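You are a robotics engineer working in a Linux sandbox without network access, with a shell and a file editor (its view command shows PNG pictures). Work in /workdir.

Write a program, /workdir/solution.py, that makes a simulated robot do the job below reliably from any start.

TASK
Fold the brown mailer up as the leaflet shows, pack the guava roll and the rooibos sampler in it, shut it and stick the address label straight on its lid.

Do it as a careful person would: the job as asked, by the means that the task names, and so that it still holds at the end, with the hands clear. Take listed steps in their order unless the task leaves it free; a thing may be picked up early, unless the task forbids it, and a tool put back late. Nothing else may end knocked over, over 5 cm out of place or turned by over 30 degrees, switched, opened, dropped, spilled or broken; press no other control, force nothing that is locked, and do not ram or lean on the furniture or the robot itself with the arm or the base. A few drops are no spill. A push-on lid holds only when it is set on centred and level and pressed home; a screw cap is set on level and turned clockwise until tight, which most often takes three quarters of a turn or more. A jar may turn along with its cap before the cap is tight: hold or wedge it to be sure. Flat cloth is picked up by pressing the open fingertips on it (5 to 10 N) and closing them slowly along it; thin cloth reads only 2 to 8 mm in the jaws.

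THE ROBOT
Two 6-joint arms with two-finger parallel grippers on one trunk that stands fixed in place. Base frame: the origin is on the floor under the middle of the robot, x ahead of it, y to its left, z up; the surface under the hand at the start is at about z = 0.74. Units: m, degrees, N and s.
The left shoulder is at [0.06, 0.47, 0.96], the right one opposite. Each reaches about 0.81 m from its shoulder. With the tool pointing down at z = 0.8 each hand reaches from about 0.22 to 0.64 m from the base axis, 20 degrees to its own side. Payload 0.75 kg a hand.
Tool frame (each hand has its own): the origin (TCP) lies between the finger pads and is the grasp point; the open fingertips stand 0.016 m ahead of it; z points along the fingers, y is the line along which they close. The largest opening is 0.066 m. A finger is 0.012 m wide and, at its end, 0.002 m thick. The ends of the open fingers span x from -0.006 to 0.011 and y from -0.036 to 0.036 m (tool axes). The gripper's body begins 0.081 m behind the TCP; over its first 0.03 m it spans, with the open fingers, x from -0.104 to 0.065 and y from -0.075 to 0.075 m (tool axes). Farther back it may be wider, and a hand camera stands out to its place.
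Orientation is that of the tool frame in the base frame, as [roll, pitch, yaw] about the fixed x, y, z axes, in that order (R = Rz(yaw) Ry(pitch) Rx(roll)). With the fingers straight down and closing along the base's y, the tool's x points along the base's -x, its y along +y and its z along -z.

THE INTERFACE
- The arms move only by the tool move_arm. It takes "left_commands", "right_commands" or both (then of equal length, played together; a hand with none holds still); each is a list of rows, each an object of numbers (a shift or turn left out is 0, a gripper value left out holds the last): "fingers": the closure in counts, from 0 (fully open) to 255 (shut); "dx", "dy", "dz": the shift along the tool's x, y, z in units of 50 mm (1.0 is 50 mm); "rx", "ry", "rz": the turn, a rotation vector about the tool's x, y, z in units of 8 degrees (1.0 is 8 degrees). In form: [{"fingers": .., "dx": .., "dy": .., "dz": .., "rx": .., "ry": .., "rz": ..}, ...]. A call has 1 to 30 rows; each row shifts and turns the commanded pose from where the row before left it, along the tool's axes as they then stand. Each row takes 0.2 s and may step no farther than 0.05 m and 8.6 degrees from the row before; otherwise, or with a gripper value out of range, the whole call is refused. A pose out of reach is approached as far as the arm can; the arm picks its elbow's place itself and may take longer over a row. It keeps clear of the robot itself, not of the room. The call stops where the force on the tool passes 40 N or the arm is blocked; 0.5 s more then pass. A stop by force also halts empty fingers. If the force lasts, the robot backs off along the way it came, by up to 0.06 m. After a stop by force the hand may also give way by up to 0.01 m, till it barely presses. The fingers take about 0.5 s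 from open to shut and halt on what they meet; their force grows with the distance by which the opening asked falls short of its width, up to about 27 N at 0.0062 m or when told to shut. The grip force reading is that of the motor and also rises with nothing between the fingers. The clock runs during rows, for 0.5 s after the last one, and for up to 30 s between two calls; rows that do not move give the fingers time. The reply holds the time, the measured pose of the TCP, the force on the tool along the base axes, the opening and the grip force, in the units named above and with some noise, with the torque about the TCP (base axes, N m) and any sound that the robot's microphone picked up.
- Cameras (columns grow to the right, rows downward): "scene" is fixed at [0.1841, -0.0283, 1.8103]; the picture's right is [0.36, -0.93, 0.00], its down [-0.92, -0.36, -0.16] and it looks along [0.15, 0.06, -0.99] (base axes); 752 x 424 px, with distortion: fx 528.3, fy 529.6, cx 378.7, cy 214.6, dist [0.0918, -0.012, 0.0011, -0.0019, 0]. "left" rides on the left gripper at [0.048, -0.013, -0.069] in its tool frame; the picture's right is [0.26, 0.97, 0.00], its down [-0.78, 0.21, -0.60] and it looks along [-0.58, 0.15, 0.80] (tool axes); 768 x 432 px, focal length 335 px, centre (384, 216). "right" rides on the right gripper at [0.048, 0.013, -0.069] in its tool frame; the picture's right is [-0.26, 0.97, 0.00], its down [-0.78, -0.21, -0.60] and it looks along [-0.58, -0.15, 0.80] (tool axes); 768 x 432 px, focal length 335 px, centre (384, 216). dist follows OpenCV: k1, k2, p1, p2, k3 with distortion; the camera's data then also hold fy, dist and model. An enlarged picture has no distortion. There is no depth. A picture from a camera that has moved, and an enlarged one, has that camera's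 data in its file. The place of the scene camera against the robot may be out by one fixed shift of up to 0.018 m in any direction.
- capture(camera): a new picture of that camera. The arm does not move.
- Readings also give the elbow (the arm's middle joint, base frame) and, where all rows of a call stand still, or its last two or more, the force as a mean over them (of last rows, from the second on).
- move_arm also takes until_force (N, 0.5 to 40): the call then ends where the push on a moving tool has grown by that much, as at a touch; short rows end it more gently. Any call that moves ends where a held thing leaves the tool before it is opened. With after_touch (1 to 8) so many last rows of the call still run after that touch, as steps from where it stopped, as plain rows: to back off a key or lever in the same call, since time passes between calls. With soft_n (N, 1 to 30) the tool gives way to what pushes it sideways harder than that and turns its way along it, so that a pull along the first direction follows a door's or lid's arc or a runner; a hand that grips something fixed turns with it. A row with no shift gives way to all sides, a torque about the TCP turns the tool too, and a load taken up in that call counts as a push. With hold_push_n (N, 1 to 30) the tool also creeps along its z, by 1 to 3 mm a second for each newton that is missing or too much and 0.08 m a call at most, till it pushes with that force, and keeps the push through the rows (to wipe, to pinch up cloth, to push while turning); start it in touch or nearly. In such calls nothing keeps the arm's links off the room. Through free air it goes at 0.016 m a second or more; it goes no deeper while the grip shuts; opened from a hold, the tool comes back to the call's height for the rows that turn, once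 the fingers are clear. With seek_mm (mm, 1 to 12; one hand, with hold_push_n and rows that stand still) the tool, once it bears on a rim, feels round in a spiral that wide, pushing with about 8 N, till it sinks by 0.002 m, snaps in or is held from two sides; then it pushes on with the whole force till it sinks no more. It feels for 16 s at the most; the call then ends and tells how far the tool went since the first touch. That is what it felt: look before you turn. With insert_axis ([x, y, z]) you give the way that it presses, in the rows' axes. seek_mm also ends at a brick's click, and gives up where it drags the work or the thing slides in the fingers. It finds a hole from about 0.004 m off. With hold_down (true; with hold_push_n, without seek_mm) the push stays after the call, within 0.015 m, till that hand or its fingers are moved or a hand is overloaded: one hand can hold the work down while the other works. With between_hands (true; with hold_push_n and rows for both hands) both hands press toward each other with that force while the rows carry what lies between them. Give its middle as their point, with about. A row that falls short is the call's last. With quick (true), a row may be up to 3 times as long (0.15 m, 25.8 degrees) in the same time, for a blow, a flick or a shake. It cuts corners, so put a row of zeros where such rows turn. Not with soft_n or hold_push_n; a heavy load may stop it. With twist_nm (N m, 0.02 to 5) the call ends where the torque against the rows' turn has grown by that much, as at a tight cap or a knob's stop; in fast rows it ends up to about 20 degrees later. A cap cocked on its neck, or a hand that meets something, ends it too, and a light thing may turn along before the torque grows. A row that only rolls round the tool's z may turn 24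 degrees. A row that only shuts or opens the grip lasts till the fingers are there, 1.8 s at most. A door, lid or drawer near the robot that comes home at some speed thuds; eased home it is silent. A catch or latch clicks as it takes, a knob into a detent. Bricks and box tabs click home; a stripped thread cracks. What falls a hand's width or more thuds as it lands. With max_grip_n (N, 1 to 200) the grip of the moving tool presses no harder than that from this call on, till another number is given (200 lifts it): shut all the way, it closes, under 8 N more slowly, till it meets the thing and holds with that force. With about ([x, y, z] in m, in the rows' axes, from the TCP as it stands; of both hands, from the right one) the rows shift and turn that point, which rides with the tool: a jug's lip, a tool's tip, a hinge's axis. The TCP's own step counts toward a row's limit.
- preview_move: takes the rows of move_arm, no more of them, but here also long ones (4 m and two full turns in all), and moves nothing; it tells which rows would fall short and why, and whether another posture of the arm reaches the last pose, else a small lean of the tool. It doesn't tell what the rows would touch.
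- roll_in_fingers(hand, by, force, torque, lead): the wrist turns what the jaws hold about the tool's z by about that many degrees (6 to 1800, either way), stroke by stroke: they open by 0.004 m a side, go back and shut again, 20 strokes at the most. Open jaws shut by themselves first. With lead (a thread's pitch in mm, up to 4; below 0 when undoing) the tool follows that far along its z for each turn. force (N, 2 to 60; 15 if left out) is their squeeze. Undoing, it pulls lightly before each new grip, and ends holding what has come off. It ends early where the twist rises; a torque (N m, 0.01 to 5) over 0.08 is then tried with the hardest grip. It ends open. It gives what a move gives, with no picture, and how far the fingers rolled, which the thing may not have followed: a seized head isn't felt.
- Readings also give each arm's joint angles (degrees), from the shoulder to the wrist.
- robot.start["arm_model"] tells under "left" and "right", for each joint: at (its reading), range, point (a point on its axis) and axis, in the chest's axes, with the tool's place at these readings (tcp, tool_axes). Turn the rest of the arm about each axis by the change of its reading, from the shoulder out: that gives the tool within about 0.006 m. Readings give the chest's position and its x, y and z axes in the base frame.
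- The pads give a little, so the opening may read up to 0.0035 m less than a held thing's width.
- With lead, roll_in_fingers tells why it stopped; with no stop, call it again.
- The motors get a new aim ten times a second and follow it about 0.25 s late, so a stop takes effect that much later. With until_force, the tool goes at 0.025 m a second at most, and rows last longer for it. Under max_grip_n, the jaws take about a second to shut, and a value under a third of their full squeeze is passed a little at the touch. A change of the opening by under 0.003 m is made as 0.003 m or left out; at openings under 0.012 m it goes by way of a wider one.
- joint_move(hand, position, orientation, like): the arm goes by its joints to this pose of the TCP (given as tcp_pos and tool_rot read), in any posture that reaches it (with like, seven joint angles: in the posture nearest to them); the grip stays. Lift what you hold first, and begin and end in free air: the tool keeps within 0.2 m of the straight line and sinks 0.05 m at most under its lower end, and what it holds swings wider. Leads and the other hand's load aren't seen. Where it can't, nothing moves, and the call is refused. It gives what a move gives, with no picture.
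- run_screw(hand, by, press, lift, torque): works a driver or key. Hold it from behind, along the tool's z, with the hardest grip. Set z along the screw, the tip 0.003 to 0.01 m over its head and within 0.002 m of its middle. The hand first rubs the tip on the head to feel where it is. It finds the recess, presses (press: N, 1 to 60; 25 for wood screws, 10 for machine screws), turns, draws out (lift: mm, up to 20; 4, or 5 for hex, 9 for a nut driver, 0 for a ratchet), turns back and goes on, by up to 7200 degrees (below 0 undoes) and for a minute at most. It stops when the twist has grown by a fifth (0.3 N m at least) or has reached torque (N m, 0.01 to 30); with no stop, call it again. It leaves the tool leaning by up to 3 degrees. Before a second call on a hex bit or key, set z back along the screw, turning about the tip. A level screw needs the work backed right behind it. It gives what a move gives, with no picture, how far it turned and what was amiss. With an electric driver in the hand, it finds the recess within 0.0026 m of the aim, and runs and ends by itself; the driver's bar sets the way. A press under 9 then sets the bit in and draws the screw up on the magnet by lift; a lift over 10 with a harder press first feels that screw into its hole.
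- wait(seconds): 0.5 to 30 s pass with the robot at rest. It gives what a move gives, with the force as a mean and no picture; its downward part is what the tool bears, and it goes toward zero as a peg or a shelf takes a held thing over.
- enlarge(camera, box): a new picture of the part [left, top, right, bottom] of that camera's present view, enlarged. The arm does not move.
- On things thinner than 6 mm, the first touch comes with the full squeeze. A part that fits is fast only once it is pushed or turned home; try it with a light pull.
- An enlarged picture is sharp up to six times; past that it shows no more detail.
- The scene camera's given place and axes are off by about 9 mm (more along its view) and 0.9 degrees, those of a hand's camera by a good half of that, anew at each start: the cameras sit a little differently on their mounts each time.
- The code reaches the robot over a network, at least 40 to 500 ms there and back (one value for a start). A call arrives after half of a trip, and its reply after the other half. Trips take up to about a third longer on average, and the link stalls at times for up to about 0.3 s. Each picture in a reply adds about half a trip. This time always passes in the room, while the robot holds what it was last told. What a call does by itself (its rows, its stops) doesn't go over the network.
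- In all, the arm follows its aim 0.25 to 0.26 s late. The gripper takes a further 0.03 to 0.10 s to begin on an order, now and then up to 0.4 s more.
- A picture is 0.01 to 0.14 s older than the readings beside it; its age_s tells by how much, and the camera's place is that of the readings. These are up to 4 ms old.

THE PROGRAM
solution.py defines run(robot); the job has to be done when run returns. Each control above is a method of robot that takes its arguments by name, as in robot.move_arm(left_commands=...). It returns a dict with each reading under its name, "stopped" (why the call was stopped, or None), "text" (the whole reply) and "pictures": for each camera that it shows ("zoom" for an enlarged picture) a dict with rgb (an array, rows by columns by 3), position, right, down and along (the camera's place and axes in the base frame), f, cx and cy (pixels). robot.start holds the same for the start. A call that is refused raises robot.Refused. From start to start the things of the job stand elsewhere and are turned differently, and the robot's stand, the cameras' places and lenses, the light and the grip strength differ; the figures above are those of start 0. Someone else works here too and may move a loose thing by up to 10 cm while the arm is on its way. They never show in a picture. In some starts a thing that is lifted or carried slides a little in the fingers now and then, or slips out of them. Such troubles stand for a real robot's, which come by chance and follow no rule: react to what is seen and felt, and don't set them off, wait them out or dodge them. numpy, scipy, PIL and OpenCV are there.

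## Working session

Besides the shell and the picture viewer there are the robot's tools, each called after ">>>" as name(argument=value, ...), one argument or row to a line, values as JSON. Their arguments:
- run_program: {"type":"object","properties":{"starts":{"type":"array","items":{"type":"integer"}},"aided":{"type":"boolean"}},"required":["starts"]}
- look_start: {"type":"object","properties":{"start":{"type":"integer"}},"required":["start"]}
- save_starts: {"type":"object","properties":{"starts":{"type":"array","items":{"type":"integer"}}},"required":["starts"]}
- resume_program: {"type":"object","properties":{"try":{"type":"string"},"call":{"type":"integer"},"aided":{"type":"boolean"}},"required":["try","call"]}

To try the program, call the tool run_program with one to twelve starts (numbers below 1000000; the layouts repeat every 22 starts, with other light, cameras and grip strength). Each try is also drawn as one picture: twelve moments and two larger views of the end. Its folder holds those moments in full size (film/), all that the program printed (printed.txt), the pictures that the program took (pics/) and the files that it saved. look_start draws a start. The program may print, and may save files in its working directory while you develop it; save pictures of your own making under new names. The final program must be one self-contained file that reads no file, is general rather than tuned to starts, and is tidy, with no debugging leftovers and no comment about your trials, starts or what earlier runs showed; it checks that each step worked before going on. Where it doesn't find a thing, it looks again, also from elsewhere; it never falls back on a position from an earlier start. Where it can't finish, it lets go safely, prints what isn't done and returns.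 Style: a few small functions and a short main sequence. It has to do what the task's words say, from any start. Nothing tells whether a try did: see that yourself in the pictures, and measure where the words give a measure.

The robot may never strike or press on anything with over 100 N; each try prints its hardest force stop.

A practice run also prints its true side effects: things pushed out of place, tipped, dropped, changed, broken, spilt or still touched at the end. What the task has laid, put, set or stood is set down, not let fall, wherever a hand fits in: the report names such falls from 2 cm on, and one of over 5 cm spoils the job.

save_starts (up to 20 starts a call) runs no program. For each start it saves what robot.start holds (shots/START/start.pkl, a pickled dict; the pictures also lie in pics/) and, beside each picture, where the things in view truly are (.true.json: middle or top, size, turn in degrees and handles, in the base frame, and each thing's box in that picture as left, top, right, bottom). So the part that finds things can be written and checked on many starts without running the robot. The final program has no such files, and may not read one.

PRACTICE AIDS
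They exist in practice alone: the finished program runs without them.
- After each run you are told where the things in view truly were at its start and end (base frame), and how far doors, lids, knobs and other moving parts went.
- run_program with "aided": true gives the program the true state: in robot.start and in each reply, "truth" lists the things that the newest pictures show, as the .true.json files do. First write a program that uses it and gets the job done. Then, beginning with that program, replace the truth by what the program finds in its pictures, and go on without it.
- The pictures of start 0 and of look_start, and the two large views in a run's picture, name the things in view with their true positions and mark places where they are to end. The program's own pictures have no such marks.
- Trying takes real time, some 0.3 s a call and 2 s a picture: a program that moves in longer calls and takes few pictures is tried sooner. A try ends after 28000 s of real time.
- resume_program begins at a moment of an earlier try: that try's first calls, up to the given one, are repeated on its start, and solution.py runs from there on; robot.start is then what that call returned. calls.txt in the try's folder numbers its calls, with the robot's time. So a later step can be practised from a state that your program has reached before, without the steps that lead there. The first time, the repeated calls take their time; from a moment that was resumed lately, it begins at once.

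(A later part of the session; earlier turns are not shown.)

View /workdir/v/a.png

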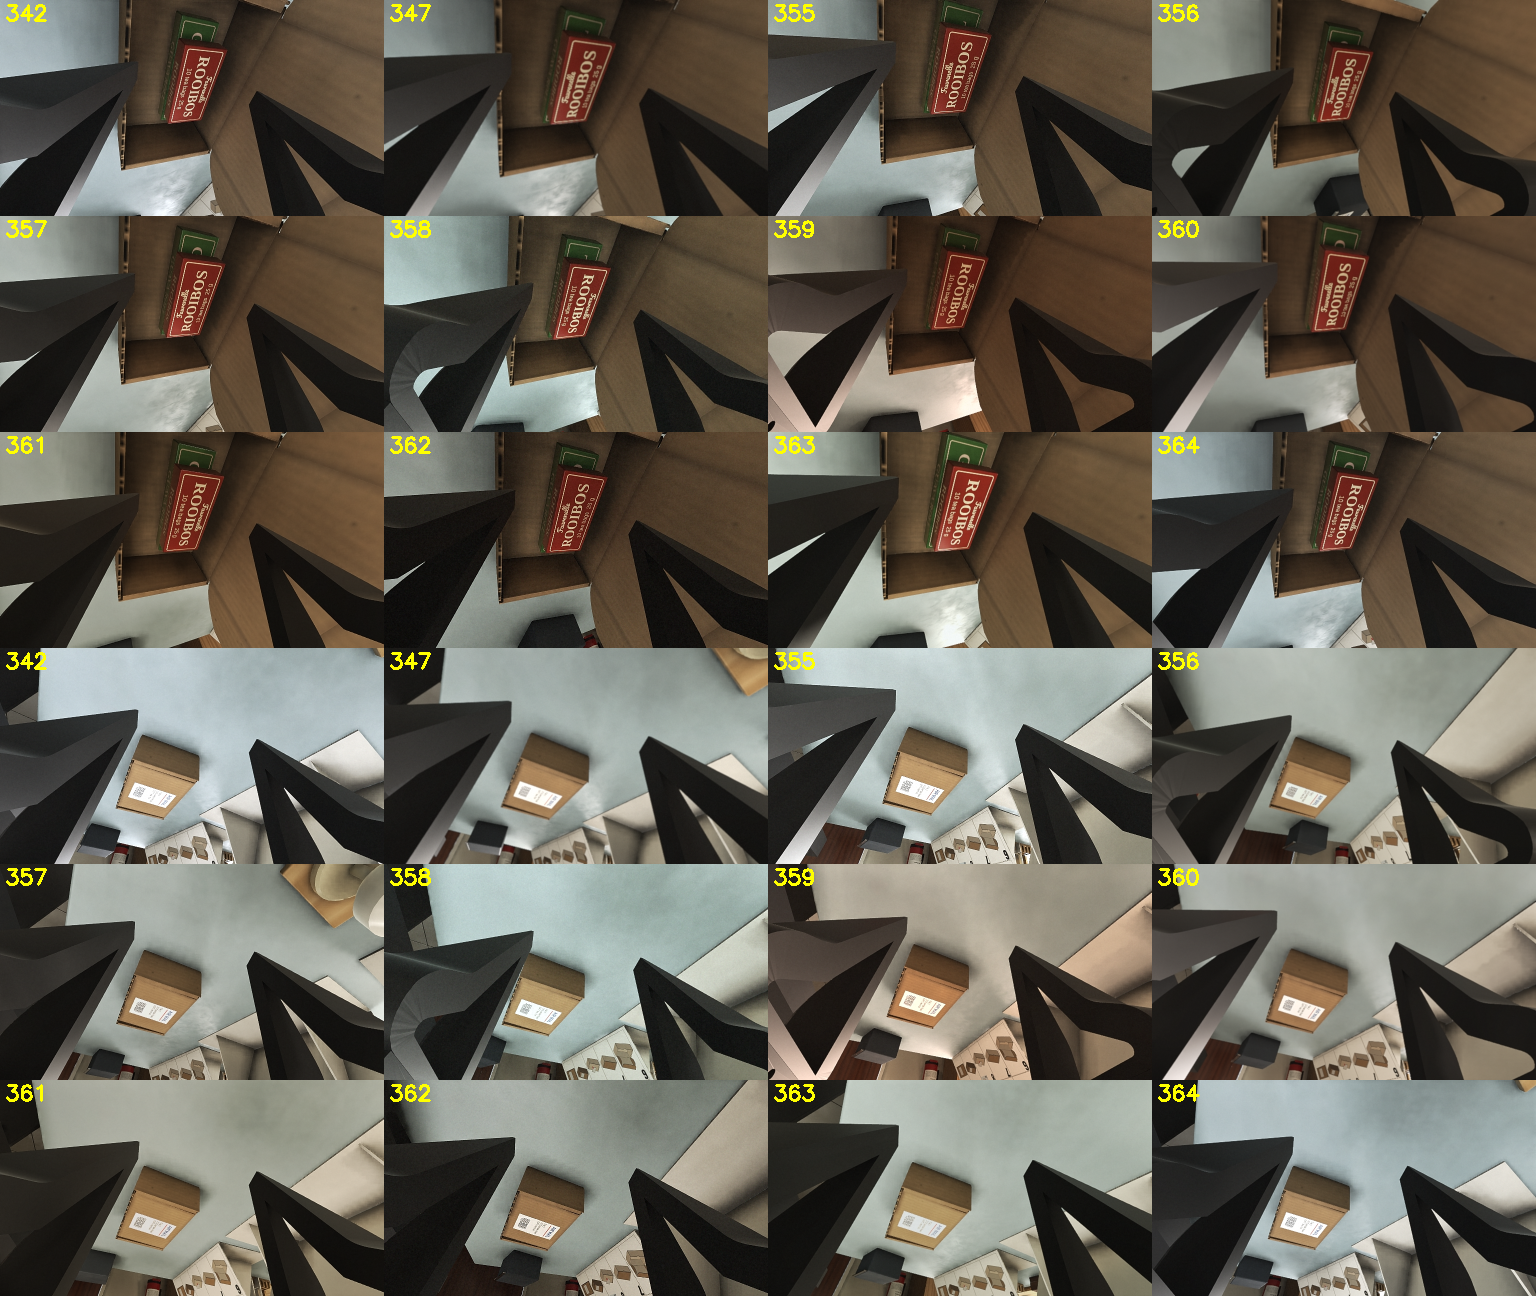

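>>> run_program(
  starts=[365,366,367,368,369,370,371,372,373,374,375,376],
)

```text
start 365: the program ran to its end; ended at 1099 s after 602 calls; force stops 0; side effects: none; picture: runs/111_start365/film.png
truly, at the start (base frame, m): brown mailer middle [0.292, 0.007, 0.741], turned -102.0 degrees; guava roll middle [0.456, 0.234, 0.748], turned -87.0 degrees; brown mailer inside top [0.295, 0.006, 0.743], turned -102.0 degrees; rooibos sampler middle [0.33, 0.359, 0.749], turned -82.0 degrees; address label middle [0.249, -0.408, 0.815], turned -100.0 degrees; brown mailer left wall top middle [0.323, 0.159, 0.741], turned to 0.0 degrees (shut 90.0, open 0.0); brown mailer left outer wall middle [0.316, 0.127, 0.741], turned to -0.0 degrees (shut 90.0, open 0.0); brown mailer left inner wall middle [0.33, 0.191, 0.741], turned to 0.0 degrees (shut 90.0, open 0.0); brown mailer left back ear middle [0.398, 0.102, 0.741], turned to 0.0 degrees (shut 90.0, open 0.0); brown mailer left front ear middle [0.232, 0.136, 0.741], turned to -0.0 degrees (shut 90.0, open 0.0); brown mailer right outer wall middle [0.267, -0.114, 0.741], turned to -0.0 degrees (shut 90.0, open 0.0); brown mailer right wall top middle [0.26, -0.146, 0.741], turned to 0.0 degrees (shut 90.0, open 0.0); brown mailer right back ear middle [0.351, -0.123, 0.741], turned to 0.0 degrees (shut 90.0, open 0.0); brown mailer right inner wall middle [0.253, -0.177, 0.741], turned to 0.0 degrees (shut 90.0, open 0.0); brown mailer front wall middle [0.208, 0.024, 0.741], turned to 0.0 degrees (shut 90.0, open 0.0); brown mailer back wall middle [0.376, -0.011, 0.741], turned to -0.0 degrees (shut 90.0, open 0.0)
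truly, at the end (base frame, m): brown mailer middle [0.41, 0.021, 0.741], turned -94.0 degrees; address label middle [0.41, 0.019, 0.8], turned -93.0 degrees; brown mailer left wall top middle [0.416, 0.111, 0.801], turned to 86.8 degrees (shut 90.0, open 0.0); brown mailer right wall top middle [0.404, -0.069, 0.8], turned to 91.4 degrees (shut 90.0, open 0.0); brown mailer left outer wall middle [0.416, 0.115, 0.771], turned to 89.5 degrees (shut 90.0, open 0.0); brown mailer right outer wall middle [0.404, -0.072, 0.771], turned to 89.5 degrees (shut 90.0, open 0.0); brown mailer left inner wall middle [0.416, 0.108, 0.772], turned to 92.5 degrees (shut 90.0, open 0.0); brown mailer right inner wall middle [0.405, -0.065, 0.771], turned to 87.9 degrees (shut 90.0, open 0.0); brown mailer right front ear middle [0.373, -0.066, 0.77], turned to 89.5 degrees (shut 90.0, open 0.0); brown mailer left lid wing middle [0.416, 0.098, 0.777], turned to 103.2 degrees (shut 90.0, open 0.0); brown mailer right lid wing middle [0.406, -0.056, 0.777], turned to 103.2 degrees (shut 90.0, open 0.0); label feeder middle [0.311, -0.416, 0.777], turned -109.0 degrees; white plug middle [0.342, 0.452, 0.746], turned 175.0 degrees; brown mailer lid middle [0.411, 0.021, 0.798], turned to 91.5 degrees (shut 90.0, open 0.0); blue plug middle [0.275, 0.487, 0.746], turned 175.0 degrees; brown mailer front wall middle [0.354, 0.025, 0.771], turned to 89.5 degrees (shut 90.0, open 0.0)
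truly, parts that move: brown mailer left wall top turns from 90 (shut) to 0 (open) degrees: 0 at the start, 0 to 91 on the way, 86.8 at the end; brown mailer left outer wall turns from 90 (shut) to 0 (open) degrees: -0 at the start, -0 to 90.5 on the way, 89.5 at the end; brown mailer left inner wall turns from 90 (shut) to 0 (open) degrees: 0 at the start, -1.6 to 110.5 on the way, 92.5 at the end; brown mailer left back ear turns from 90 (shut) to 0 (open) degrees: 0 at the start, -7.3 to 153.2 on the way, 89.5 at the end; brown mailer left front ear turns from 90 (shut) to 0 (open) degrees: -0 at the start, -12 to 152.2 on the way, 89.5 at the end; brown mailer right outer wall turns from 90 (shut) to 0 (open) degrees: -0 at the start, -0 to 90.5 on the way, 89.5 at the end; brown mailer right wall top turns from 90 (shut) to 0 (open) degrees: 0 at the start, -0.3 to 99.2 on the way, 91.4 at the end; brown mailer right back ear turns from 90 (shut) to 0 (open) degrees: 0 at the start, -7.3 to 155.6 on the way, 89.5 at the end
Trying to pack the rooibos sampler: the rooibos sampler has been moved
The mailer is folded, packed, shut and labelled.

start 366: the program ran to its end; ended at 1254 s after 599 calls; force stops 0; side effects: none; picture: runs/111_start366/film.png
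truly, at the start (base frame, m): brown mailer middle [0.355, -0.089, 0.741], turned -128.0 degrees; guava roll middle [0.528, 0.188, 0.748], turned 79.0 degrees; brown mailer inside top [0.358, -0.092, 0.743], turned -128.0 degrees; rooibos sampler middle [0.403, 0.193, 0.749], turned -127.0 degrees; address label middle [0.418, -0.438, 0.815], turned -86.0 degrees; brown mailer right back ear middle [0.351, -0.232, 0.741], turned to 0.0 degrees (shut 90.0, open 0.0); brown mailer back wall middle [0.423, -0.142, 0.741], turned to -0.0 degrees (shut 90.0, open 0.0); brown mailer left front ear middle [0.359, 0.054, 0.741], turned to -0.0 degrees (shut 90.0, open 0.0); brown mailer right outer wall middle [0.279, -0.186, 0.741], turned to -0.0 degrees (shut 90.0, open 0.0); brown mailer right lid wing middle [0.426, -0.276, 0.741], turned to 0.0 degrees (shut 90.0, open 0.0); brown mailer lid middle [0.489, -0.194, 0.741], turned to -0.0 degrees (shut 90.0, open 0.0); brown mailer right wall top middle [0.259, -0.212, 0.741], turned to 0.0 degrees (shut 90.0, open 0.0); brown mailer left wall top middle [0.451, 0.034, 0.741], turned to 0.0 degrees (shut 90.0, open 0.0); brown mailer right inner wall middle [0.239, -0.237, 0.741], turned to 0.0 degrees (shut 90.0, open 0.0); brown mailer left outer wall middle [0.431, 0.008, 0.741], turned to -0.0 degrees (shut 90.0, open 0.0); brown mailer left inner wall middle [0.471, 0.059, 0.741], turned to 0.0 degrees (shut 90.0, open 0.0)
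truly, at the end (base frame, m): brown mailer middle [0.41, 0.016, 0.741], turned -91.0 degrees; address label middle [0.411, 0.016, 0.801], turned -92.0 degrees; brown mailer left wall top middle [0.412, 0.106, 0.801], turned to 87.7 degrees (shut 90.0, open 0.0); brown mailer right wall top middle [0.408, -0.074, 0.8], turned to 91.3 degrees (shut 90.0, open 0.0); brown mailer left outer wall middle [0.412, 0.11, 0.771], turned to 89.5 degrees (shut 90.0, open 0.0); brown mailer left front ear middle [0.381, 0.107, 0.77], turned to 89.5 degrees (shut 90.0, open 0.0); brown mailer right outer wall middle [0.408, -0.078, 0.771], turned to 89.5 degrees (shut 90.0, open 0.0); brown mailer left inner wall middle [0.412, 0.102, 0.772], turned to 91.6 degrees (shut 90.0, open 0.0); brown mailer right front ear middle [0.376, -0.073, 0.77], turned to 89.5 degrees (shut 90.0, open 0.0); brown mailer right inner wall middle [0.408, -0.07, 0.771], turned to 88.0 degrees (shut 90.0, open 0.0); brown mailer left lid wing middle [0.412, 0.093, 0.778], turned to 103.2 degrees (shut 90.0, open 0.0); brown mailer right lid wing middle [0.409, -0.061, 0.778], turned to 103.2 degrees (shut 90.0, open 0.0); white plug middle [0.355, 0.423, 0.746], turned 174.0 degrees; label feeder middle [0.46, -0.435, 0.777], turned -86.0 degrees; blue plug middle [0.288, 0.459, 0.746], turned 174.0 degrees; brown mailer lid middle [0.411, 0.016, 0.799], turned to 90.7 degrees (shut 90.0, open 0.0)
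truly, parts that move: brown mailer right back ear turns from 90 (shut) to 0 (open) degrees: 0 at the start, -10.6 to 153.5 on the way, 89.5 at the end; brown mailer back wall turns from 90 (shut) to 0 (open) degrees: -0 at the start, -0 to 91.8 on the way, 91 at the end; brown mailer left front ear turns from 90 (shut) to 0 (open) degrees: -0 at the start, -11.5 to 153.3 on the way, 89.5 at the end; brown mailer right outer wall turns from 90 (shut) to 0 (open) degrees: -0 at the start, -0.7 to 90.5 on the way, 89.5 at the end; brown mailer right lid wing turns from 90 (shut) to 0 (open) degrees: 0 at the start, -1.1 to 172 on the way, 103.2 at the end; brown mailer lid turns from 90 (shut) to 0 (open) degrees: -0 at the start, -0.9 to 91.5 on the way, 90.7 at the end; brown mailer right wall top turns from 90 (shut) to 0 (open) degrees: 0 at the start, -0.1 to 99.1 on the way, 91.3 at the end; brown mailer left wall top turns from 90 (shut) to 0 (open) degrees: 0 at the start, 0 to 92.8 on the way, 87.7 at the end
The mailer is folded, packed, shut and labelled.

start 367: the program ran to its end; ended at 1297 s after 560 calls; force stops 0; side effects: none; picture: runs/111_start367/film.png
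truly, at the start (base frame, m): brown mailer middle [0.358, -0.125, 0.741], turned -126.0 degrees; guava roll middle [0.376, 0.262, 0.748], turned -46.0 degrees; brown mailer inside top [0.362, -0.127, 0.743], turned -126.0 degrees; rooibos sampler middle [0.533, 0.281, 0.749], turned -148.0 degrees; address label middle [0.334, -0.467, 0.815], turned -70.0 degrees; brown mailer right lid wing middle [0.435, -0.31, 0.741], turned to 0.0 degrees (shut 90.0, open 0.0); label feeder middle [0.374, -0.452, 0.777], turned -70.0 degrees; brown mailer right back ear middle [0.359, -0.267, 0.741], turned to 0.0 degrees (shut 90.0, open 0.0); brown mailer lid middle [0.496, -0.226, 0.741], turned to -0.0 degrees (shut 90.0, open 0.0); brown mailer left front ear middle [0.358, 0.018, 0.741], turned to -0.0 degrees (shut 90.0, open 0.0); brown mailer tuck flap middle [0.561, -0.273, 0.741], turned to -0.0 degrees (shut 90.0, open 0.0); brown mailer back wall middle [0.428, -0.176, 0.741], turned to -0.0 degrees (shut 90.0, open 0.0); brown mailer left wall top middle [0.451, 0.001, 0.741], turned to 0.0 degrees (shut 90.0, open 0.0); brown mailer left inner wall middle [0.47, 0.027, 0.741], turned to 0.0 degrees (shut 90.0, open 0.0); brown mailer left outer wall middle [0.431, -0.026, 0.741], turned to -0.0 degrees (shut 90.0, open 0.0); brown mailer right outer wall middle [0.286, -0.224, 0.741], turned to -0.0 degrees (shut 90.0, open 0.0)
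truly, at the end (base frame, m): brown mailer middle [0.411, -0.002, 0.741], turned -92.0 degrees; address label middle [0.41, -0.005, 0.8], turned -93.0 degrees; brown mailer left wall top middle [0.415, 0.088, 0.801], turned to 86.1 degrees (shut 90.0, open 0.0); brown mailer right wall top middle [0.408, -0.092, 0.8], turned to 93.8 degrees (shut 90.0, open 0.0); brown mailer left outer wall middle [0.415, 0.092, 0.771], turned to 89.5 degrees (shut 90.0, open 0.0); brown mailer left front ear middle [0.383, 0.089, 0.77], turned to 89.5 degrees (shut 90.0, open 0.0); brown mailer left inner wall middle [0.415, 0.084, 0.772], turned to 93.2 degrees (shut 90.0, open 0.0); brown mailer right outer wall middle [0.408, -0.095, 0.771], turned to 89.6 degrees (shut 90.0, open 0.0); brown mailer left lid wing middle [0.415, 0.075, 0.777], turned to 103.2 degrees (shut 90.0, open 0.0); brown mailer right front ear middle [0.376, -0.091, 0.77], turned to 89.5 degrees (shut 90.0, open 0.0); brown mailer right inner wall middle [0.408, -0.088, 0.771], turned to 85.5 degrees (shut 90.0, open 0.0); white plug middle [0.4, 0.403, 0.746], turned 169.0 degrees; brown mailer right lid wing middle [0.409, -0.079, 0.777], turned to 103.2 degrees (shut 90.0, open 0.0); label feeder middle [0.374, -0.452, 0.777], turned -70.0 degrees; blue plug middle [0.336, 0.444, 0.746], turned 169.0 degrees; brown mailer lid middle [0.412, -0.002, 0.798], turned to 91.5 degrees (shut 90.0, open 0.0)
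truly, parts that move: brown mailer right lid wing turns from 90 (shut) to 0 (open) degrees: 0 at the start, -2 to 172 on the way, 103.2 at the end; brown mailer right back ear turns from 90 (shut) to 0 (open) degrees: 0 at the start, -8.4 to 154.4 on the way, 89.5 at the end; brown mailer lid turns from 90 (shut) to 0 (open) degrees: -0 at the start, -0.8 to 91.5 on the way, 91.5 at the end; brown mailer left front ear turns from 90 (shut) to 0 (open) degrees: -0 at the start, -11.4 to 152.7 on the way, 89.5 at the end; brown mailer tuck flap turns from 90 (shut) to 0 (open) degrees: -0 at the start, -0 to 141.5 on the way, 88.1 at the end; brown mailer back wall turns from 90 (shut) to 0 (open) degrees: -0 at the start, -0 to 92.1 on the way, 91 at the end; brown mailer left wall top turns from 90 (shut) to 0 (open) degrees: 0 at the start, 0 to 93 on the way, 86.1 at the end; brown mailer left inner wall turns from 90 (shut) to 0 (open) degrees: 0 at the start, 0 to 110.1 on the way, 93.2 at the end
The mailer is folded, packed, shut and labelled.

start 368: the program ran to its end; ended at 1093 s after 526 calls; force stops 0; side effects: none; picture: runs/111_start368/film.png
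truly, at the start (base frame, m): brown mailer middle [0.317, -0.005, 0.741], turned -89.0 degrees; guava roll middle [0.37, 0.349, 0.748], turned 83.0 degrees; brown mailer inside top [0.321, -0.005, 0.743], turned -89.0 degrees; rooibos sampler middle [0.518, 0.34, 0.749], turned 93.0 degrees; address label middle [0.507, -0.332, 0.815], turned -92.0 degrees; brown mailer right outer wall middle [0.32, -0.128, 0.741], turned to -0.0 degrees (shut 90.0, open 0.0); brown mailer right back ear middle [0.405, -0.118, 0.741], turned to 0.0 degrees (shut 90.0, open 0.0); brown mailer left back ear middle [0.399, 0.112, 0.741], turned to 0.0 degrees (shut 90.0, open 0.0); brown mailer left inner wall middle [0.313, 0.183, 0.741], turned to 0.0 degrees (shut 90.0, open 0.0); brown mailer back wall middle [0.404, -0.003, 0.741], turned to -0.0 degrees (shut 90.0, open 0.0); brown mailer right wall top middle [0.321, -0.161, 0.741], turned to 0.0 degrees (shut 90.0, open 0.0); brown mailer left lid wing middle [0.486, 0.103, 0.741], turned to 0.0 degrees (shut 90.0, open 0.0); brown mailer left wall top middle [0.313, 0.151, 0.741], turned to 0.0 degrees (shut 90.0, open 0.0); brown mailer right front ear middle [0.236, -0.122, 0.741], turned to -0.0 degrees (shut 90.0, open 0.0); brown mailer right inner wall middle [0.322, -0.193, 0.741], turned to 0.0 degrees (shut 90.0, open 0.0); brown mailer front wall middle [0.232, -0.007, 0.741], turned to 0.0 degrees (shut 90.0, open 0.0)
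truly, at the end (base frame, m): brown mailer middle [0.41, 0.012, 0.741], turned -93.0 degrees; address label middle [0.409, 0.016, 0.8], turned -94.0 degrees; brown mailer right wall top middle [0.405, -0.078, 0.801], turned to 89.2 degrees (shut 90.0, open 0.0); brown mailer left wall top middle [0.415, 0.102, 0.801], turned to 88.5 degrees (shut 90.0, open 0.0); brown mailer right outer wall middle [0.404, -0.081, 0.771], turned to 89.5 degrees (shut 90.0, open 0.0); brown mailer left outer wall middle [0.415, 0.105, 0.771], turned to 89.5 degrees (shut 90.0, open 0.0); brown mailer right front ear middle [0.373, -0.076, 0.77], turned to 89.5 degrees (shut 90.0, open 0.0); brown mailer right inner wall middle [0.405, -0.074, 0.772], turned to 90.1 degrees (shut 90.0, open 0.0); brown mailer left inner wall middle [0.415, 0.098, 0.772], turned to 90.8 degrees (shut 90.0, open 0.0); brown mailer right lid wing middle [0.406, -0.065, 0.777], turned to 103.2 degrees (shut 90.0, open 0.0); brown mailer left lid wing middle [0.415, 0.089, 0.777], turned to 103.2 degrees (shut 90.0, open 0.0); label feeder middle [0.549, -0.334, 0.777], turned -92.0 degrees; brown mailer lid middle [0.41, 0.012, 0.798], turned to 91.4 degrees (shut 90.0, open 0.0); brown mailer front wall middle [0.353, 0.015, 0.771], turned to 89.5 degrees (shut 90.0, open 0.0); brown mailer tuck flap middle [0.356, 0.015, 0.77], turned to 88.1 degrees (shut 90.0, open 0.0); brown mailer back wall middle [0.466, 0.009, 0.771], turned to 91.0 degrees (shut 90.0, open 0.0)
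truly, parts that move: brown mailer right outer wall turns from 90 (shut) to 0 (open) degrees: -0 at the start, -0 to 90.5 on the way, 89.5 at the end; brown mailer right back ear turns from 90 (shut) to 0 (open) degrees: 0 at the start, -9.9 to 156.3 on the way, 89.5 at the end; brown mailer left back ear turns from 90 (shut) to 0 (open) degrees: 0 at the start, -9.9 to 153.2 on the way, 89.5 at the end; brown mailer left inner wall turns from 90 (shut) to 0 (open) degrees: 0 at the start, 0 to 104.5 on the way, 90.8 at the end; brown mailer back wall turns from 90 (shut) to 0 (open) degrees: -0 at the start, -0 to 92.3 on the way, 91 at the end; brown mailer right wall top turns from 90 (shut) to 0 (open) degrees: 0 at the start, -0.2 to 99.1 on the way, 89.2 at the end; brown mailer left lid wing turns from 90 (shut) to 0 (open) degrees: 0 at the start, -5.2 to 172 on the way, 103.2 at the end; brown mailer left wall top turns from 90 (shut) to 0 (open) degrees: 0 at the start, 0 to 92.2 on the way, 88.5 at the end
The mailer is folded, packed, shut and labelled.

start 369: the program ran to its end; ended at 1062 s after 578 calls; force stops 0; side effects: none; picture: runs/111_start369/film.png
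truly, at the start (base frame, m): brown mailer middle [0.325, -0.055, 0.741], turned -121.0 degrees; guava roll middle [0.546, 0.155, 0.748], turned 113.0 degrees; brown mailer inside top [0.329, -0.057, 0.743], turned -121.0 degrees; rooibos sampler middle [0.43, 0.278, 0.749], turned -130.0 degrees; address label middle [0.299, -0.433, 0.815], turned -87.0 degrees; brown mailer left front ear middle [0.311, 0.087, 0.741], turned to -0.0 degrees (shut 90.0, open 0.0); brown mailer left wall top middle [0.405, 0.079, 0.741], turned to 0.0 degrees (shut 90.0, open 0.0); brown mailer left outer wall middle [0.388, 0.051, 0.741], turned to -0.0 degrees (shut 90.0, open 0.0); brown mailer left inner wall middle [0.421, 0.107, 0.741], turned to 0.0 degrees (shut 90.0, open 0.0); brown mailer right lid wing middle [0.42, -0.232, 0.741], turned to 0.0 degrees (shut 90.0, open 0.0); brown mailer front wall middle [0.252, -0.011, 0.741], turned to 0.0 degrees (shut 90.0, open 0.0); brown mailer right back ear middle [0.339, -0.197, 0.741], turned to 0.0 degrees (shut 90.0, open 0.0); brown mailer left back ear middle [0.457, 0.001, 0.741], turned to 0.0 degrees (shut 90.0, open 0.0); label feeder middle [0.341, -0.431, 0.777], turned -87.0 degrees; brown mailer lid middle [0.472, -0.142, 0.741], turned to -0.0 degrees (shut 90.0, open 0.0); brown mailer tuck flap middle [0.541, -0.183, 0.741], turned to -0.0 degrees (shut 90.0, open 0.0)
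truly, at the end (base frame, m): brown mailer middle [0.418, 0.021, 0.741], turned -92.0 degrees; address label middle [0.419, 0.023, 0.8], turned -92.0 degrees; white plug middle [0.398, 0.379, 0.746], turned 169.0 degrees; brown mailer right wall top middle [0.414, -0.07, 0.801], turned to 88.5 degrees (shut 90.0, open 0.0); brown mailer left wall top middle [0.421, 0.111, 0.801], turned to 87.3 degrees (shut 90.0, open 0.0); brown mailer right outer wall middle [0.414, -0.073, 0.771], turned to 89.5 degrees (shut 90.0, open 0.0); brown mailer left outer wall middle [0.421, 0.114, 0.771], turned to 89.5 degrees (shut 90.0, open 0.0); brown mailer left front ear middle [0.389, 0.112, 0.77], turned to 89.5 degrees (shut 90.0, open 0.0); brown mailer right front ear middle [0.383, -0.068, 0.77], turned to 89.5 degrees (shut 90.0, open 0.0); brown mailer right inner wall middle [0.414, -0.066, 0.772], turned to 90.8 degrees (shut 90.0, open 0.0); brown mailer left inner wall middle [0.421, 0.107, 0.772], turned to 92.0 degrees (shut 90.0, open 0.0); brown mailer right lid wing middle [0.415, -0.056, 0.777], turned to 103.2 degrees (shut 90.0, open 0.0); brown mailer left lid wing middle [0.421, 0.098, 0.777], turned to 103.2 degrees (shut 90.0, open 0.0); blue plug middle [0.335, 0.421, 0.746], turned 169.0 degrees; label feeder middle [0.341, -0.431, 0.777], turned -87.0 degrees; brown mailer lid middle [0.418, 0.021, 0.799], turned to 91.0 degrees (shut 90.0, open 0.0)
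truly, parts that move: brown mailer left front ear turns from 90 (shut) to 0 (open) degrees: -0 at the start, -13 to 150.7 on the way, 89.5 at the end; brown mailer left wall top turns from 90 (shut) to 0 (open) degrees: 0 at the start, 0 to 91.5 on the way, 87.3 at the end; brown mailer left outer wall turns from 90 (shut) to 0 (open) degrees: -0 at the start, -0 to 90.4 on the way, 89.5 at the end; brown mailer left inner wall turns from 90 (shut) to 0 (open) degrees: 0 at the start, 0 to 110.3 on the way, 92 at the end; brown mailer right lid wing turns from 90 (shut) to 0 (open) degrees: 0 at the start, -1 to 172 on the way, 103.2 at the end; brown mailer front wall turns from 90 (shut) to 0 (open) degrees: 0 at the start, 0 to 142.5 on the way, 89.4 at the end; brown mailer right back ear turns from 90 (shut) to 0 (open) degrees: 0 at the start, -7.8 to 155.1 on the way, 89.5 at the end; brown mailer left back ear turns from 90 (shut) to 0 (open) degrees: 0 at the start, -7.8 to 154.9 on the way, 89.5 at the end
The mailer is folded, packed, shut and labelled.

start 370: the program ran to its end; ended at 1024 s after 565 calls; force stops 0; side effects: none; picture: runs/111_start370/film.png
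truly, at the start (base frame, m): brown mailer middle [0.287, -0.08, 0.741], turned -113.0 degrees; guava roll middle [0.526, 0.202, 0.748], turned -165.0 degrees; brown mailer inside top [0.29, -0.081, 0.743], turned -113.0 degrees; rooibos sampler middle [0.305, 0.228, 0.749], turned -83.0 degrees; address label middle [0.358, -0.407, 0.815], turned -74.0 degrees; brown mailer left inner wall middle [0.36, 0.094, 0.741], turned to 0.0 degrees (shut 90.0, open 0.0); brown mailer left wall top middle [0.348, 0.064, 0.741], turned to 0.0 degrees (shut 90.0, open 0.0); brown mailer left outer wall middle [0.335, 0.034, 0.741], turned to -0.0 degrees (shut 90.0, open 0.0); brown mailer right back ear middle [0.32, -0.218, 0.741], turned to 0.0 degrees (shut 90.0, open 0.0); brown mailer right lid wing middle [0.404, -0.242, 0.741], turned to 0.0 degrees (shut 90.0, open 0.0); brown mailer left front ear middle [0.254, 0.059, 0.741], turned to -0.0 degrees (shut 90.0, open 0.0); brown mailer back wall middle [0.366, -0.113, 0.741], turned to -0.0 degrees (shut 90.0, open 0.0); brown mailer lid middle [0.444, -0.146, 0.741], turned to -0.0 degrees (shut 90.0, open 0.0); brown mailer left back ear middle [0.41, -0.007, 0.741], turned to 0.0 degrees (shut 90.0, open 0.0); label feeder middle [0.399, -0.395, 0.777], turned -74.0 degrees; brown mailer right outer wall middle [0.239, -0.193, 0.741], turned to -0.0 degrees (shut 90.0, open 0.0)
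truly, at the end (base frame, m): address label middle [0.414, 0.022, 0.8], turned -91.0 degrees; brown mailer left wall top middle [0.416, 0.112, 0.801], turned to 85.5 degrees (shut 90.0, open 0.0); brown mailer right wall top middle [0.414, -0.068, 0.8], turned to 90.5 degrees (shut 90.0, open 0.0); label feeder middle [0.399, -0.395, 0.777], turned -74.0 degrees; brown mailer left outer wall middle [0.416, 0.116, 0.771], turned to 89.5 degrees (shut 90.0, open 0.0); brown mailer right outer wall middle [0.413, -0.071, 0.771], turned to 89.5 degrees (shut 90.0, open 0.0); brown mailer left inner wall middle [0.416, 0.109, 0.772], turned to 93.8 degrees (shut 90.0, open 0.0); white plug middle [0.345, 0.411, 0.746], turned 174.0 degrees; brown mailer right inner wall middle [0.414, -0.064, 0.771], turned to 88.8 degrees (shut 90.0, open 0.0); brown mailer left lid wing middle [0.416, 0.099, 0.777], turned to 103.2 degrees (shut 90.0, open 0.0); brown mailer right lid wing middle [0.414, -0.055, 0.777], turned to 103.2 degrees (shut 90.0, open 0.0); blue plug middle [0.278, 0.447, 0.746], turned 174.0 degrees; brown mailer lid middle [0.415, 0.022, 0.798], turned to 91.5 degrees (shut 90.0, open 0.0); brown mailer front wall middle [0.358, 0.023, 0.771], turned to 89.5 degrees (shut 90.0, open 0.0); brown mailer tuck flap middle [0.361, 0.023, 0.77], turned to 88.1 degrees (shut 90.0, open 0.0); brown mailer back wall middle [0.471, 0.022, 0.771], turned to 90.9 degrees (shut 90.0, open 0.0)
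truly, parts that move: brown mailer left inner wall turns from 90 (shut) to 0 (open) degrees: 0 at the start, 0 to 109.9 on the way, 93.8 at the end; brown mailer left wall top turns from 90 (shut) to 0 (open) degrees: 0 at the start, 0 to 92 on the way, 85.5 at the end; brown mailer left outer wall turns from 90 (shut) to 0 (open) degrees: -0 at the start, -0 to 90.7 on the way, 89.5 at the end; brown mailer right back ear turns from 90 (shut) to 0 (open) degrees: 0 at the start, -9.4 to 156.6 on the way, 89.5 at the end; brown mailer right lid wing turns from 90 (shut) to 0 (open) degrees: 0 at the start, -2.8 to 172 on the way, 103.2 at the end; brown mailer left front ear turns from 90 (shut) to 0 (open) degrees: -0 at the start, -12.2 to 152.5 on the way, 89.5 at the end; brown mailer back wall turns from 90 (shut) to 0 (open) degrees: -0 at the start, -0 to 92.1 on the way, 90.9 at the end; brown mailer lid turns from 90 (shut) to 0 (open) degrees: -0 at the start, -1.1 to 91.5 on the way, 91.5 at the end
The mailer is folded, packed, shut and labelled.

start 371: the program ran to its end; ended at 1051 s after 577 calls; force stops 0; side effects: none; picture: runs/111_start371/film.png
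truly, at the start (base frame, m): brown mailer middle [0.295, -0.061, 0.741], turned -73.0 degrees; guava roll middle [0.489, 0.389, 0.748], turned -117.0 degrees; brown mailer inside top [0.299, -0.06, 0.743], turned -73.0 degrees; rooibos sampler middle [0.238, 0.302, 0.749], turned -64.0 degrees; address label middle [0.407, -0.339, 0.815], turned -78.0 degrees; brown mailer right outer wall middle [0.332, -0.179, 0.741], turned to -0.0 degrees (shut 90.0, open 0.0); brown mailer right back ear middle [0.41, -0.146, 0.741], turned to 0.0 degrees (shut 90.0, open 0.0); brown mailer right wall top middle [0.342, -0.21, 0.741], turned to 0.0 degrees (shut 90.0, open 0.0); brown mailer back wall middle [0.377, -0.036, 0.741], turned to -0.0 degrees (shut 90.0, open 0.0); brown mailer right front ear middle [0.248, -0.196, 0.741], turned to -0.0 degrees (shut 90.0, open 0.0); brown mailer right inner wall middle [0.351, -0.241, 0.741], turned to 0.0 degrees (shut 90.0, open 0.0); brown mailer front wall middle [0.213, -0.087, 0.741], turned to 0.0 degrees (shut 90.0, open 0.0); brown mailer right lid wing middle [0.49, -0.109, 0.741], turned to 0.0 degrees (shut 90.0, open 0.0); brown mailer lid middle [0.458, -0.01, 0.741], turned to -0.0 degrees (shut 90.0, open 0.0); label feeder middle [0.448, -0.33, 0.777], turned -78.0 degrees; brown mailer left outer wall middle [0.259, 0.056, 0.741], turned to -0.0 degrees (shut 90.0, open 0.0)
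truly, at the end (base frame, m): brown mailer middle [0.409, 0.017, 0.741], turned -89.0 degrees; address label middle [0.408, 0.019, 0.801], turned -90.0 degrees; label feeder middle [0.448, -0.33, 0.777], turned -78.0 degrees; brown mailer left wall top middle [0.408, 0.108, 0.801], turned to 87.0 degrees (shut 90.0, open 0.0); brown mailer right wall top middle [0.41, -0.073, 0.801], turned to 89.9 degrees (shut 90.0, open 0.0); brown mailer left outer wall middle [0.408, 0.111, 0.771], turned to 89.5 degrees (shut 90.0, open 0.0); brown mailer right outer wall middle [0.41, -0.076, 0.771], turned to 89.5 degrees (shut 90.0, open 0.0); brown mailer left front ear middle [0.376, 0.107, 0.77], turned to 89.5 degrees (shut 90.0, open 0.0); brown mailer right front ear middle [0.378, -0.073, 0.77], turned to 89.5 degrees (shut 90.0, open 0.0); brown mailer left inner wall middle [0.408, 0.104, 0.772], turned to 92.3 degrees (shut 90.0, open 0.0); brown mailer right inner wall middle [0.409, -0.069, 0.772], turned to 89.4 degrees (shut 90.0, open 0.0); brown mailer left lid wing middle [0.408, 0.095, 0.778], turned to 103.2 degrees (shut 90.0, open 0.0); brown mailer right lid wing middle [0.41, -0.06, 0.778], turned to 103.2 degrees (shut 90.0, open 0.0); brown mailer lid middle [0.409, 0.017, 0.799], turned to 90.6 degrees (shut 90.0, open 0.0); brown mailer tuck flap middle [0.355, 0.017, 0.771], turned to 89.0 degrees (shut 90.0, open 0.0); brown mailer front wall middle [0.352, 0.017, 0.771], turned to 89.4 degrees (shut 90.0, open 0.0)
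truly, parts that move: brown mailer right outer wall turns from 90 (shut) to 0 (open) degrees: -0 at the start, -0 to 90.5 on the way, 89.5 at the end; brown mailer right back ear turns from 90 (shut) to 0 (open) degrees: 0 at the start, -9 to 153.6 on the way, 89.5 at the end; brown mailer right wall top turns from 90 (shut) to 0 (open) degrees: 0 at the start, -0.3 to 99.3 on the way, 89.9 at the end; brown mailer back wall turns from 90 (shut) to 0 (open) degrees: -0 at the start, -0 to 91.9 on the way, 91 at the end; brown mailer right front ear turns from 90 (shut) to 0 (open) degrees: -0 at the start, -10 to 158.1 on the way, 89.5 at the end; brown mailer right inner wall turns from 90 (shut) to 0 (open) degrees: 0 at the start, 0 to 110.5 on the way, 89.4 at the end; brown mailer front wall turns from 90 (shut) to 0 (open) degrees: 0 at the start, 0 to 141.2 on the way, 89.4 at the end; brown mailer right lid wing turns from 90 (shut) to 0 (open) degrees: 0 at the start, -0.9 to 172 on the way, 103.2 at the end
The mailer is folded, packed, shut and labelled.

start 372: the program ran to its end; ended at 1057 s after 542 calls; force stops 0; side effects: none; picture: runs/111_start372/film.png
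truly, at the start (base frame, m): brown mailer middle [0.318, 0.061, 0.741], turned -79.0 degrees; guava roll middle [0.366, 0.344, 0.748], turned 62.0 degrees; brown mailer inside top [0.322, 0.061, 0.743], turned -79.0 degrees; rooibos sampler middle [0.503, 0.347, 0.749], turned -80.0 degrees; address label middle [0.356, -0.339, 0.815], turned -92.0 degrees; brown mailer left inner wall middle [0.282, 0.245, 0.741], turned to 0.0 degrees (shut 90.0, open 0.0); brown mailer left wall top middle [0.288, 0.214, 0.741], turned to 0.0 degrees (shut 90.0, open 0.0); brown mailer left back ear middle [0.379, 0.189, 0.741], turned to 0.0 degrees (shut 90.0, open 0.0); brown mailer right front ear middle [0.256, -0.068, 0.741], turned to -0.0 degrees (shut 90.0, open 0.0); brown mailer left outer wall middle [0.294, 0.181, 0.741], turned to -0.0 degrees (shut 90.0, open 0.0); brown mailer right outer wall middle [0.341, -0.06, 0.741], turned to -0.0 degrees (shut 90.0, open 0.0); brown mailer right wall top middle [0.347, -0.092, 0.741], turned to 0.0 degrees (shut 90.0, open 0.0); brown mailer right inner wall middle [0.353, -0.124, 0.741], turned to 0.0 degrees (shut 90.0, open 0.0); brown mailer front wall middle [0.234, 0.044, 0.741], turned to 0.0 degrees (shut 90.0, open 0.0); brown mailer left lid wing middle [0.466, 0.195, 0.741], turned to 0.0 degrees (shut 90.0, open 0.0); brown mailer left front ear middle [0.213, 0.157, 0.741], turned to -0.0 degrees (shut 90.0, open 0.0)
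truly, at the end (base frame, m): address label middle [0.405, 0.026, 0.801], turned -92.0 degrees; label feeder middle [0.398, -0.34, 0.777], turned -92.0 degrees; brown mailer left wall top middle [0.408, 0.115, 0.801], turned to 87.1 degrees (shut 90.0, open 0.0); brown mailer right wall top middle [0.402, -0.065, 0.801], turned to 90.3 degrees (shut 90.0, open 0.0); brown mailer left outer wall middle [0.408, 0.118, 0.771], turned to 89.5 degrees (shut 90.0, open 0.0); brown mailer left front ear middle [0.376, 0.116, 0.77], turned to 89.5 degrees (shut 90.0, open 0.0); brown mailer right outer wall middle [0.402, -0.069, 0.771], turned to 89.5 degrees (shut 90.0, open 0.0); brown mailer left inner wall middle [0.408, 0.111, 0.772], turned to 92.1 degrees (shut 90.0, open 0.0); brown mailer right front ear middle [0.37, -0.064, 0.77], turned to 89.5 degrees (shut 90.0, open 0.0); brown mailer left lid wing middle [0.408, 0.102, 0.778], turned to 103.2 degrees (shut 90.0, open 0.0); brown mailer right inner wall middle [0.402, -0.061, 0.771], turned to 89.0 degrees (shut 90.0, open 0.0); brown mailer right lid wing middle [0.402, -0.052, 0.778], turned to 103.2 degrees (shut 90.0, open 0.0); brown mailer lid middle [0.405, 0.025, 0.799], turned to 90.2 degrees (shut 90.0, open 0.0); brown mailer tuck flap middle [0.351, 0.027, 0.772], turned to 89.4 degrees (shut 90.0, open 0.0); brown mailer front wall middle [0.348, 0.027, 0.771], turned to 89.4 degrees (shut 90.0, open 0.0); brown mailer back wall middle [0.461, 0.023, 0.771], turned to 91.0 degrees (shut 90.0, open 0.0)
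truly, parts that move: brown mailer left inner wall turns from 90 (shut) to 0 (open) degrees: 0 at the start, 0 to 103.7 on the way, 92.1 at the end; brown mailer left wall top turns from 90 (shut) to 0 (open) degrees: 0 at the start, 0 to 92.7 on the way, 87.1 at the end; brown mailer left back ear turns from 90 (shut) to 0 (open) degrees: 0 at the start, -10.3 to 153.5 on the way, 89.5 at the end; brown mailer right front ear turns from 90 (shut) to 0 (open) degrees: -0 at the start, -11.2 to 158.6 on the way, 89.5 at the end; brown mailer left outer wall turns from 90 (shut) to 0 (open) degrees: -0 at the start, -0 to 90.5 on the way, 89.5 at the end; brown mailer right outer wall turns from 90 (shut) to 0 (open) degrees: -0 at the start, -0 to 90.5 on the way, 89.5 at the end; brown mailer right wall top turns from 90 (shut) to 0 (open) degrees: 0 at the start, -0.2 to 99.2 on the way, 90.3 at the end; brown mailer right inner wall turns from 90 (shut) to 0 (open) degrees: 0 at the start, 0 to 109.3 on the way, 89 at the end
The mailer is folded, packed, shut and labelled.

start 373: the program ran to its end; ended at 1076 s after 551 calls; force stops 0; side effects: none; picture: runs/111_start373/film.png
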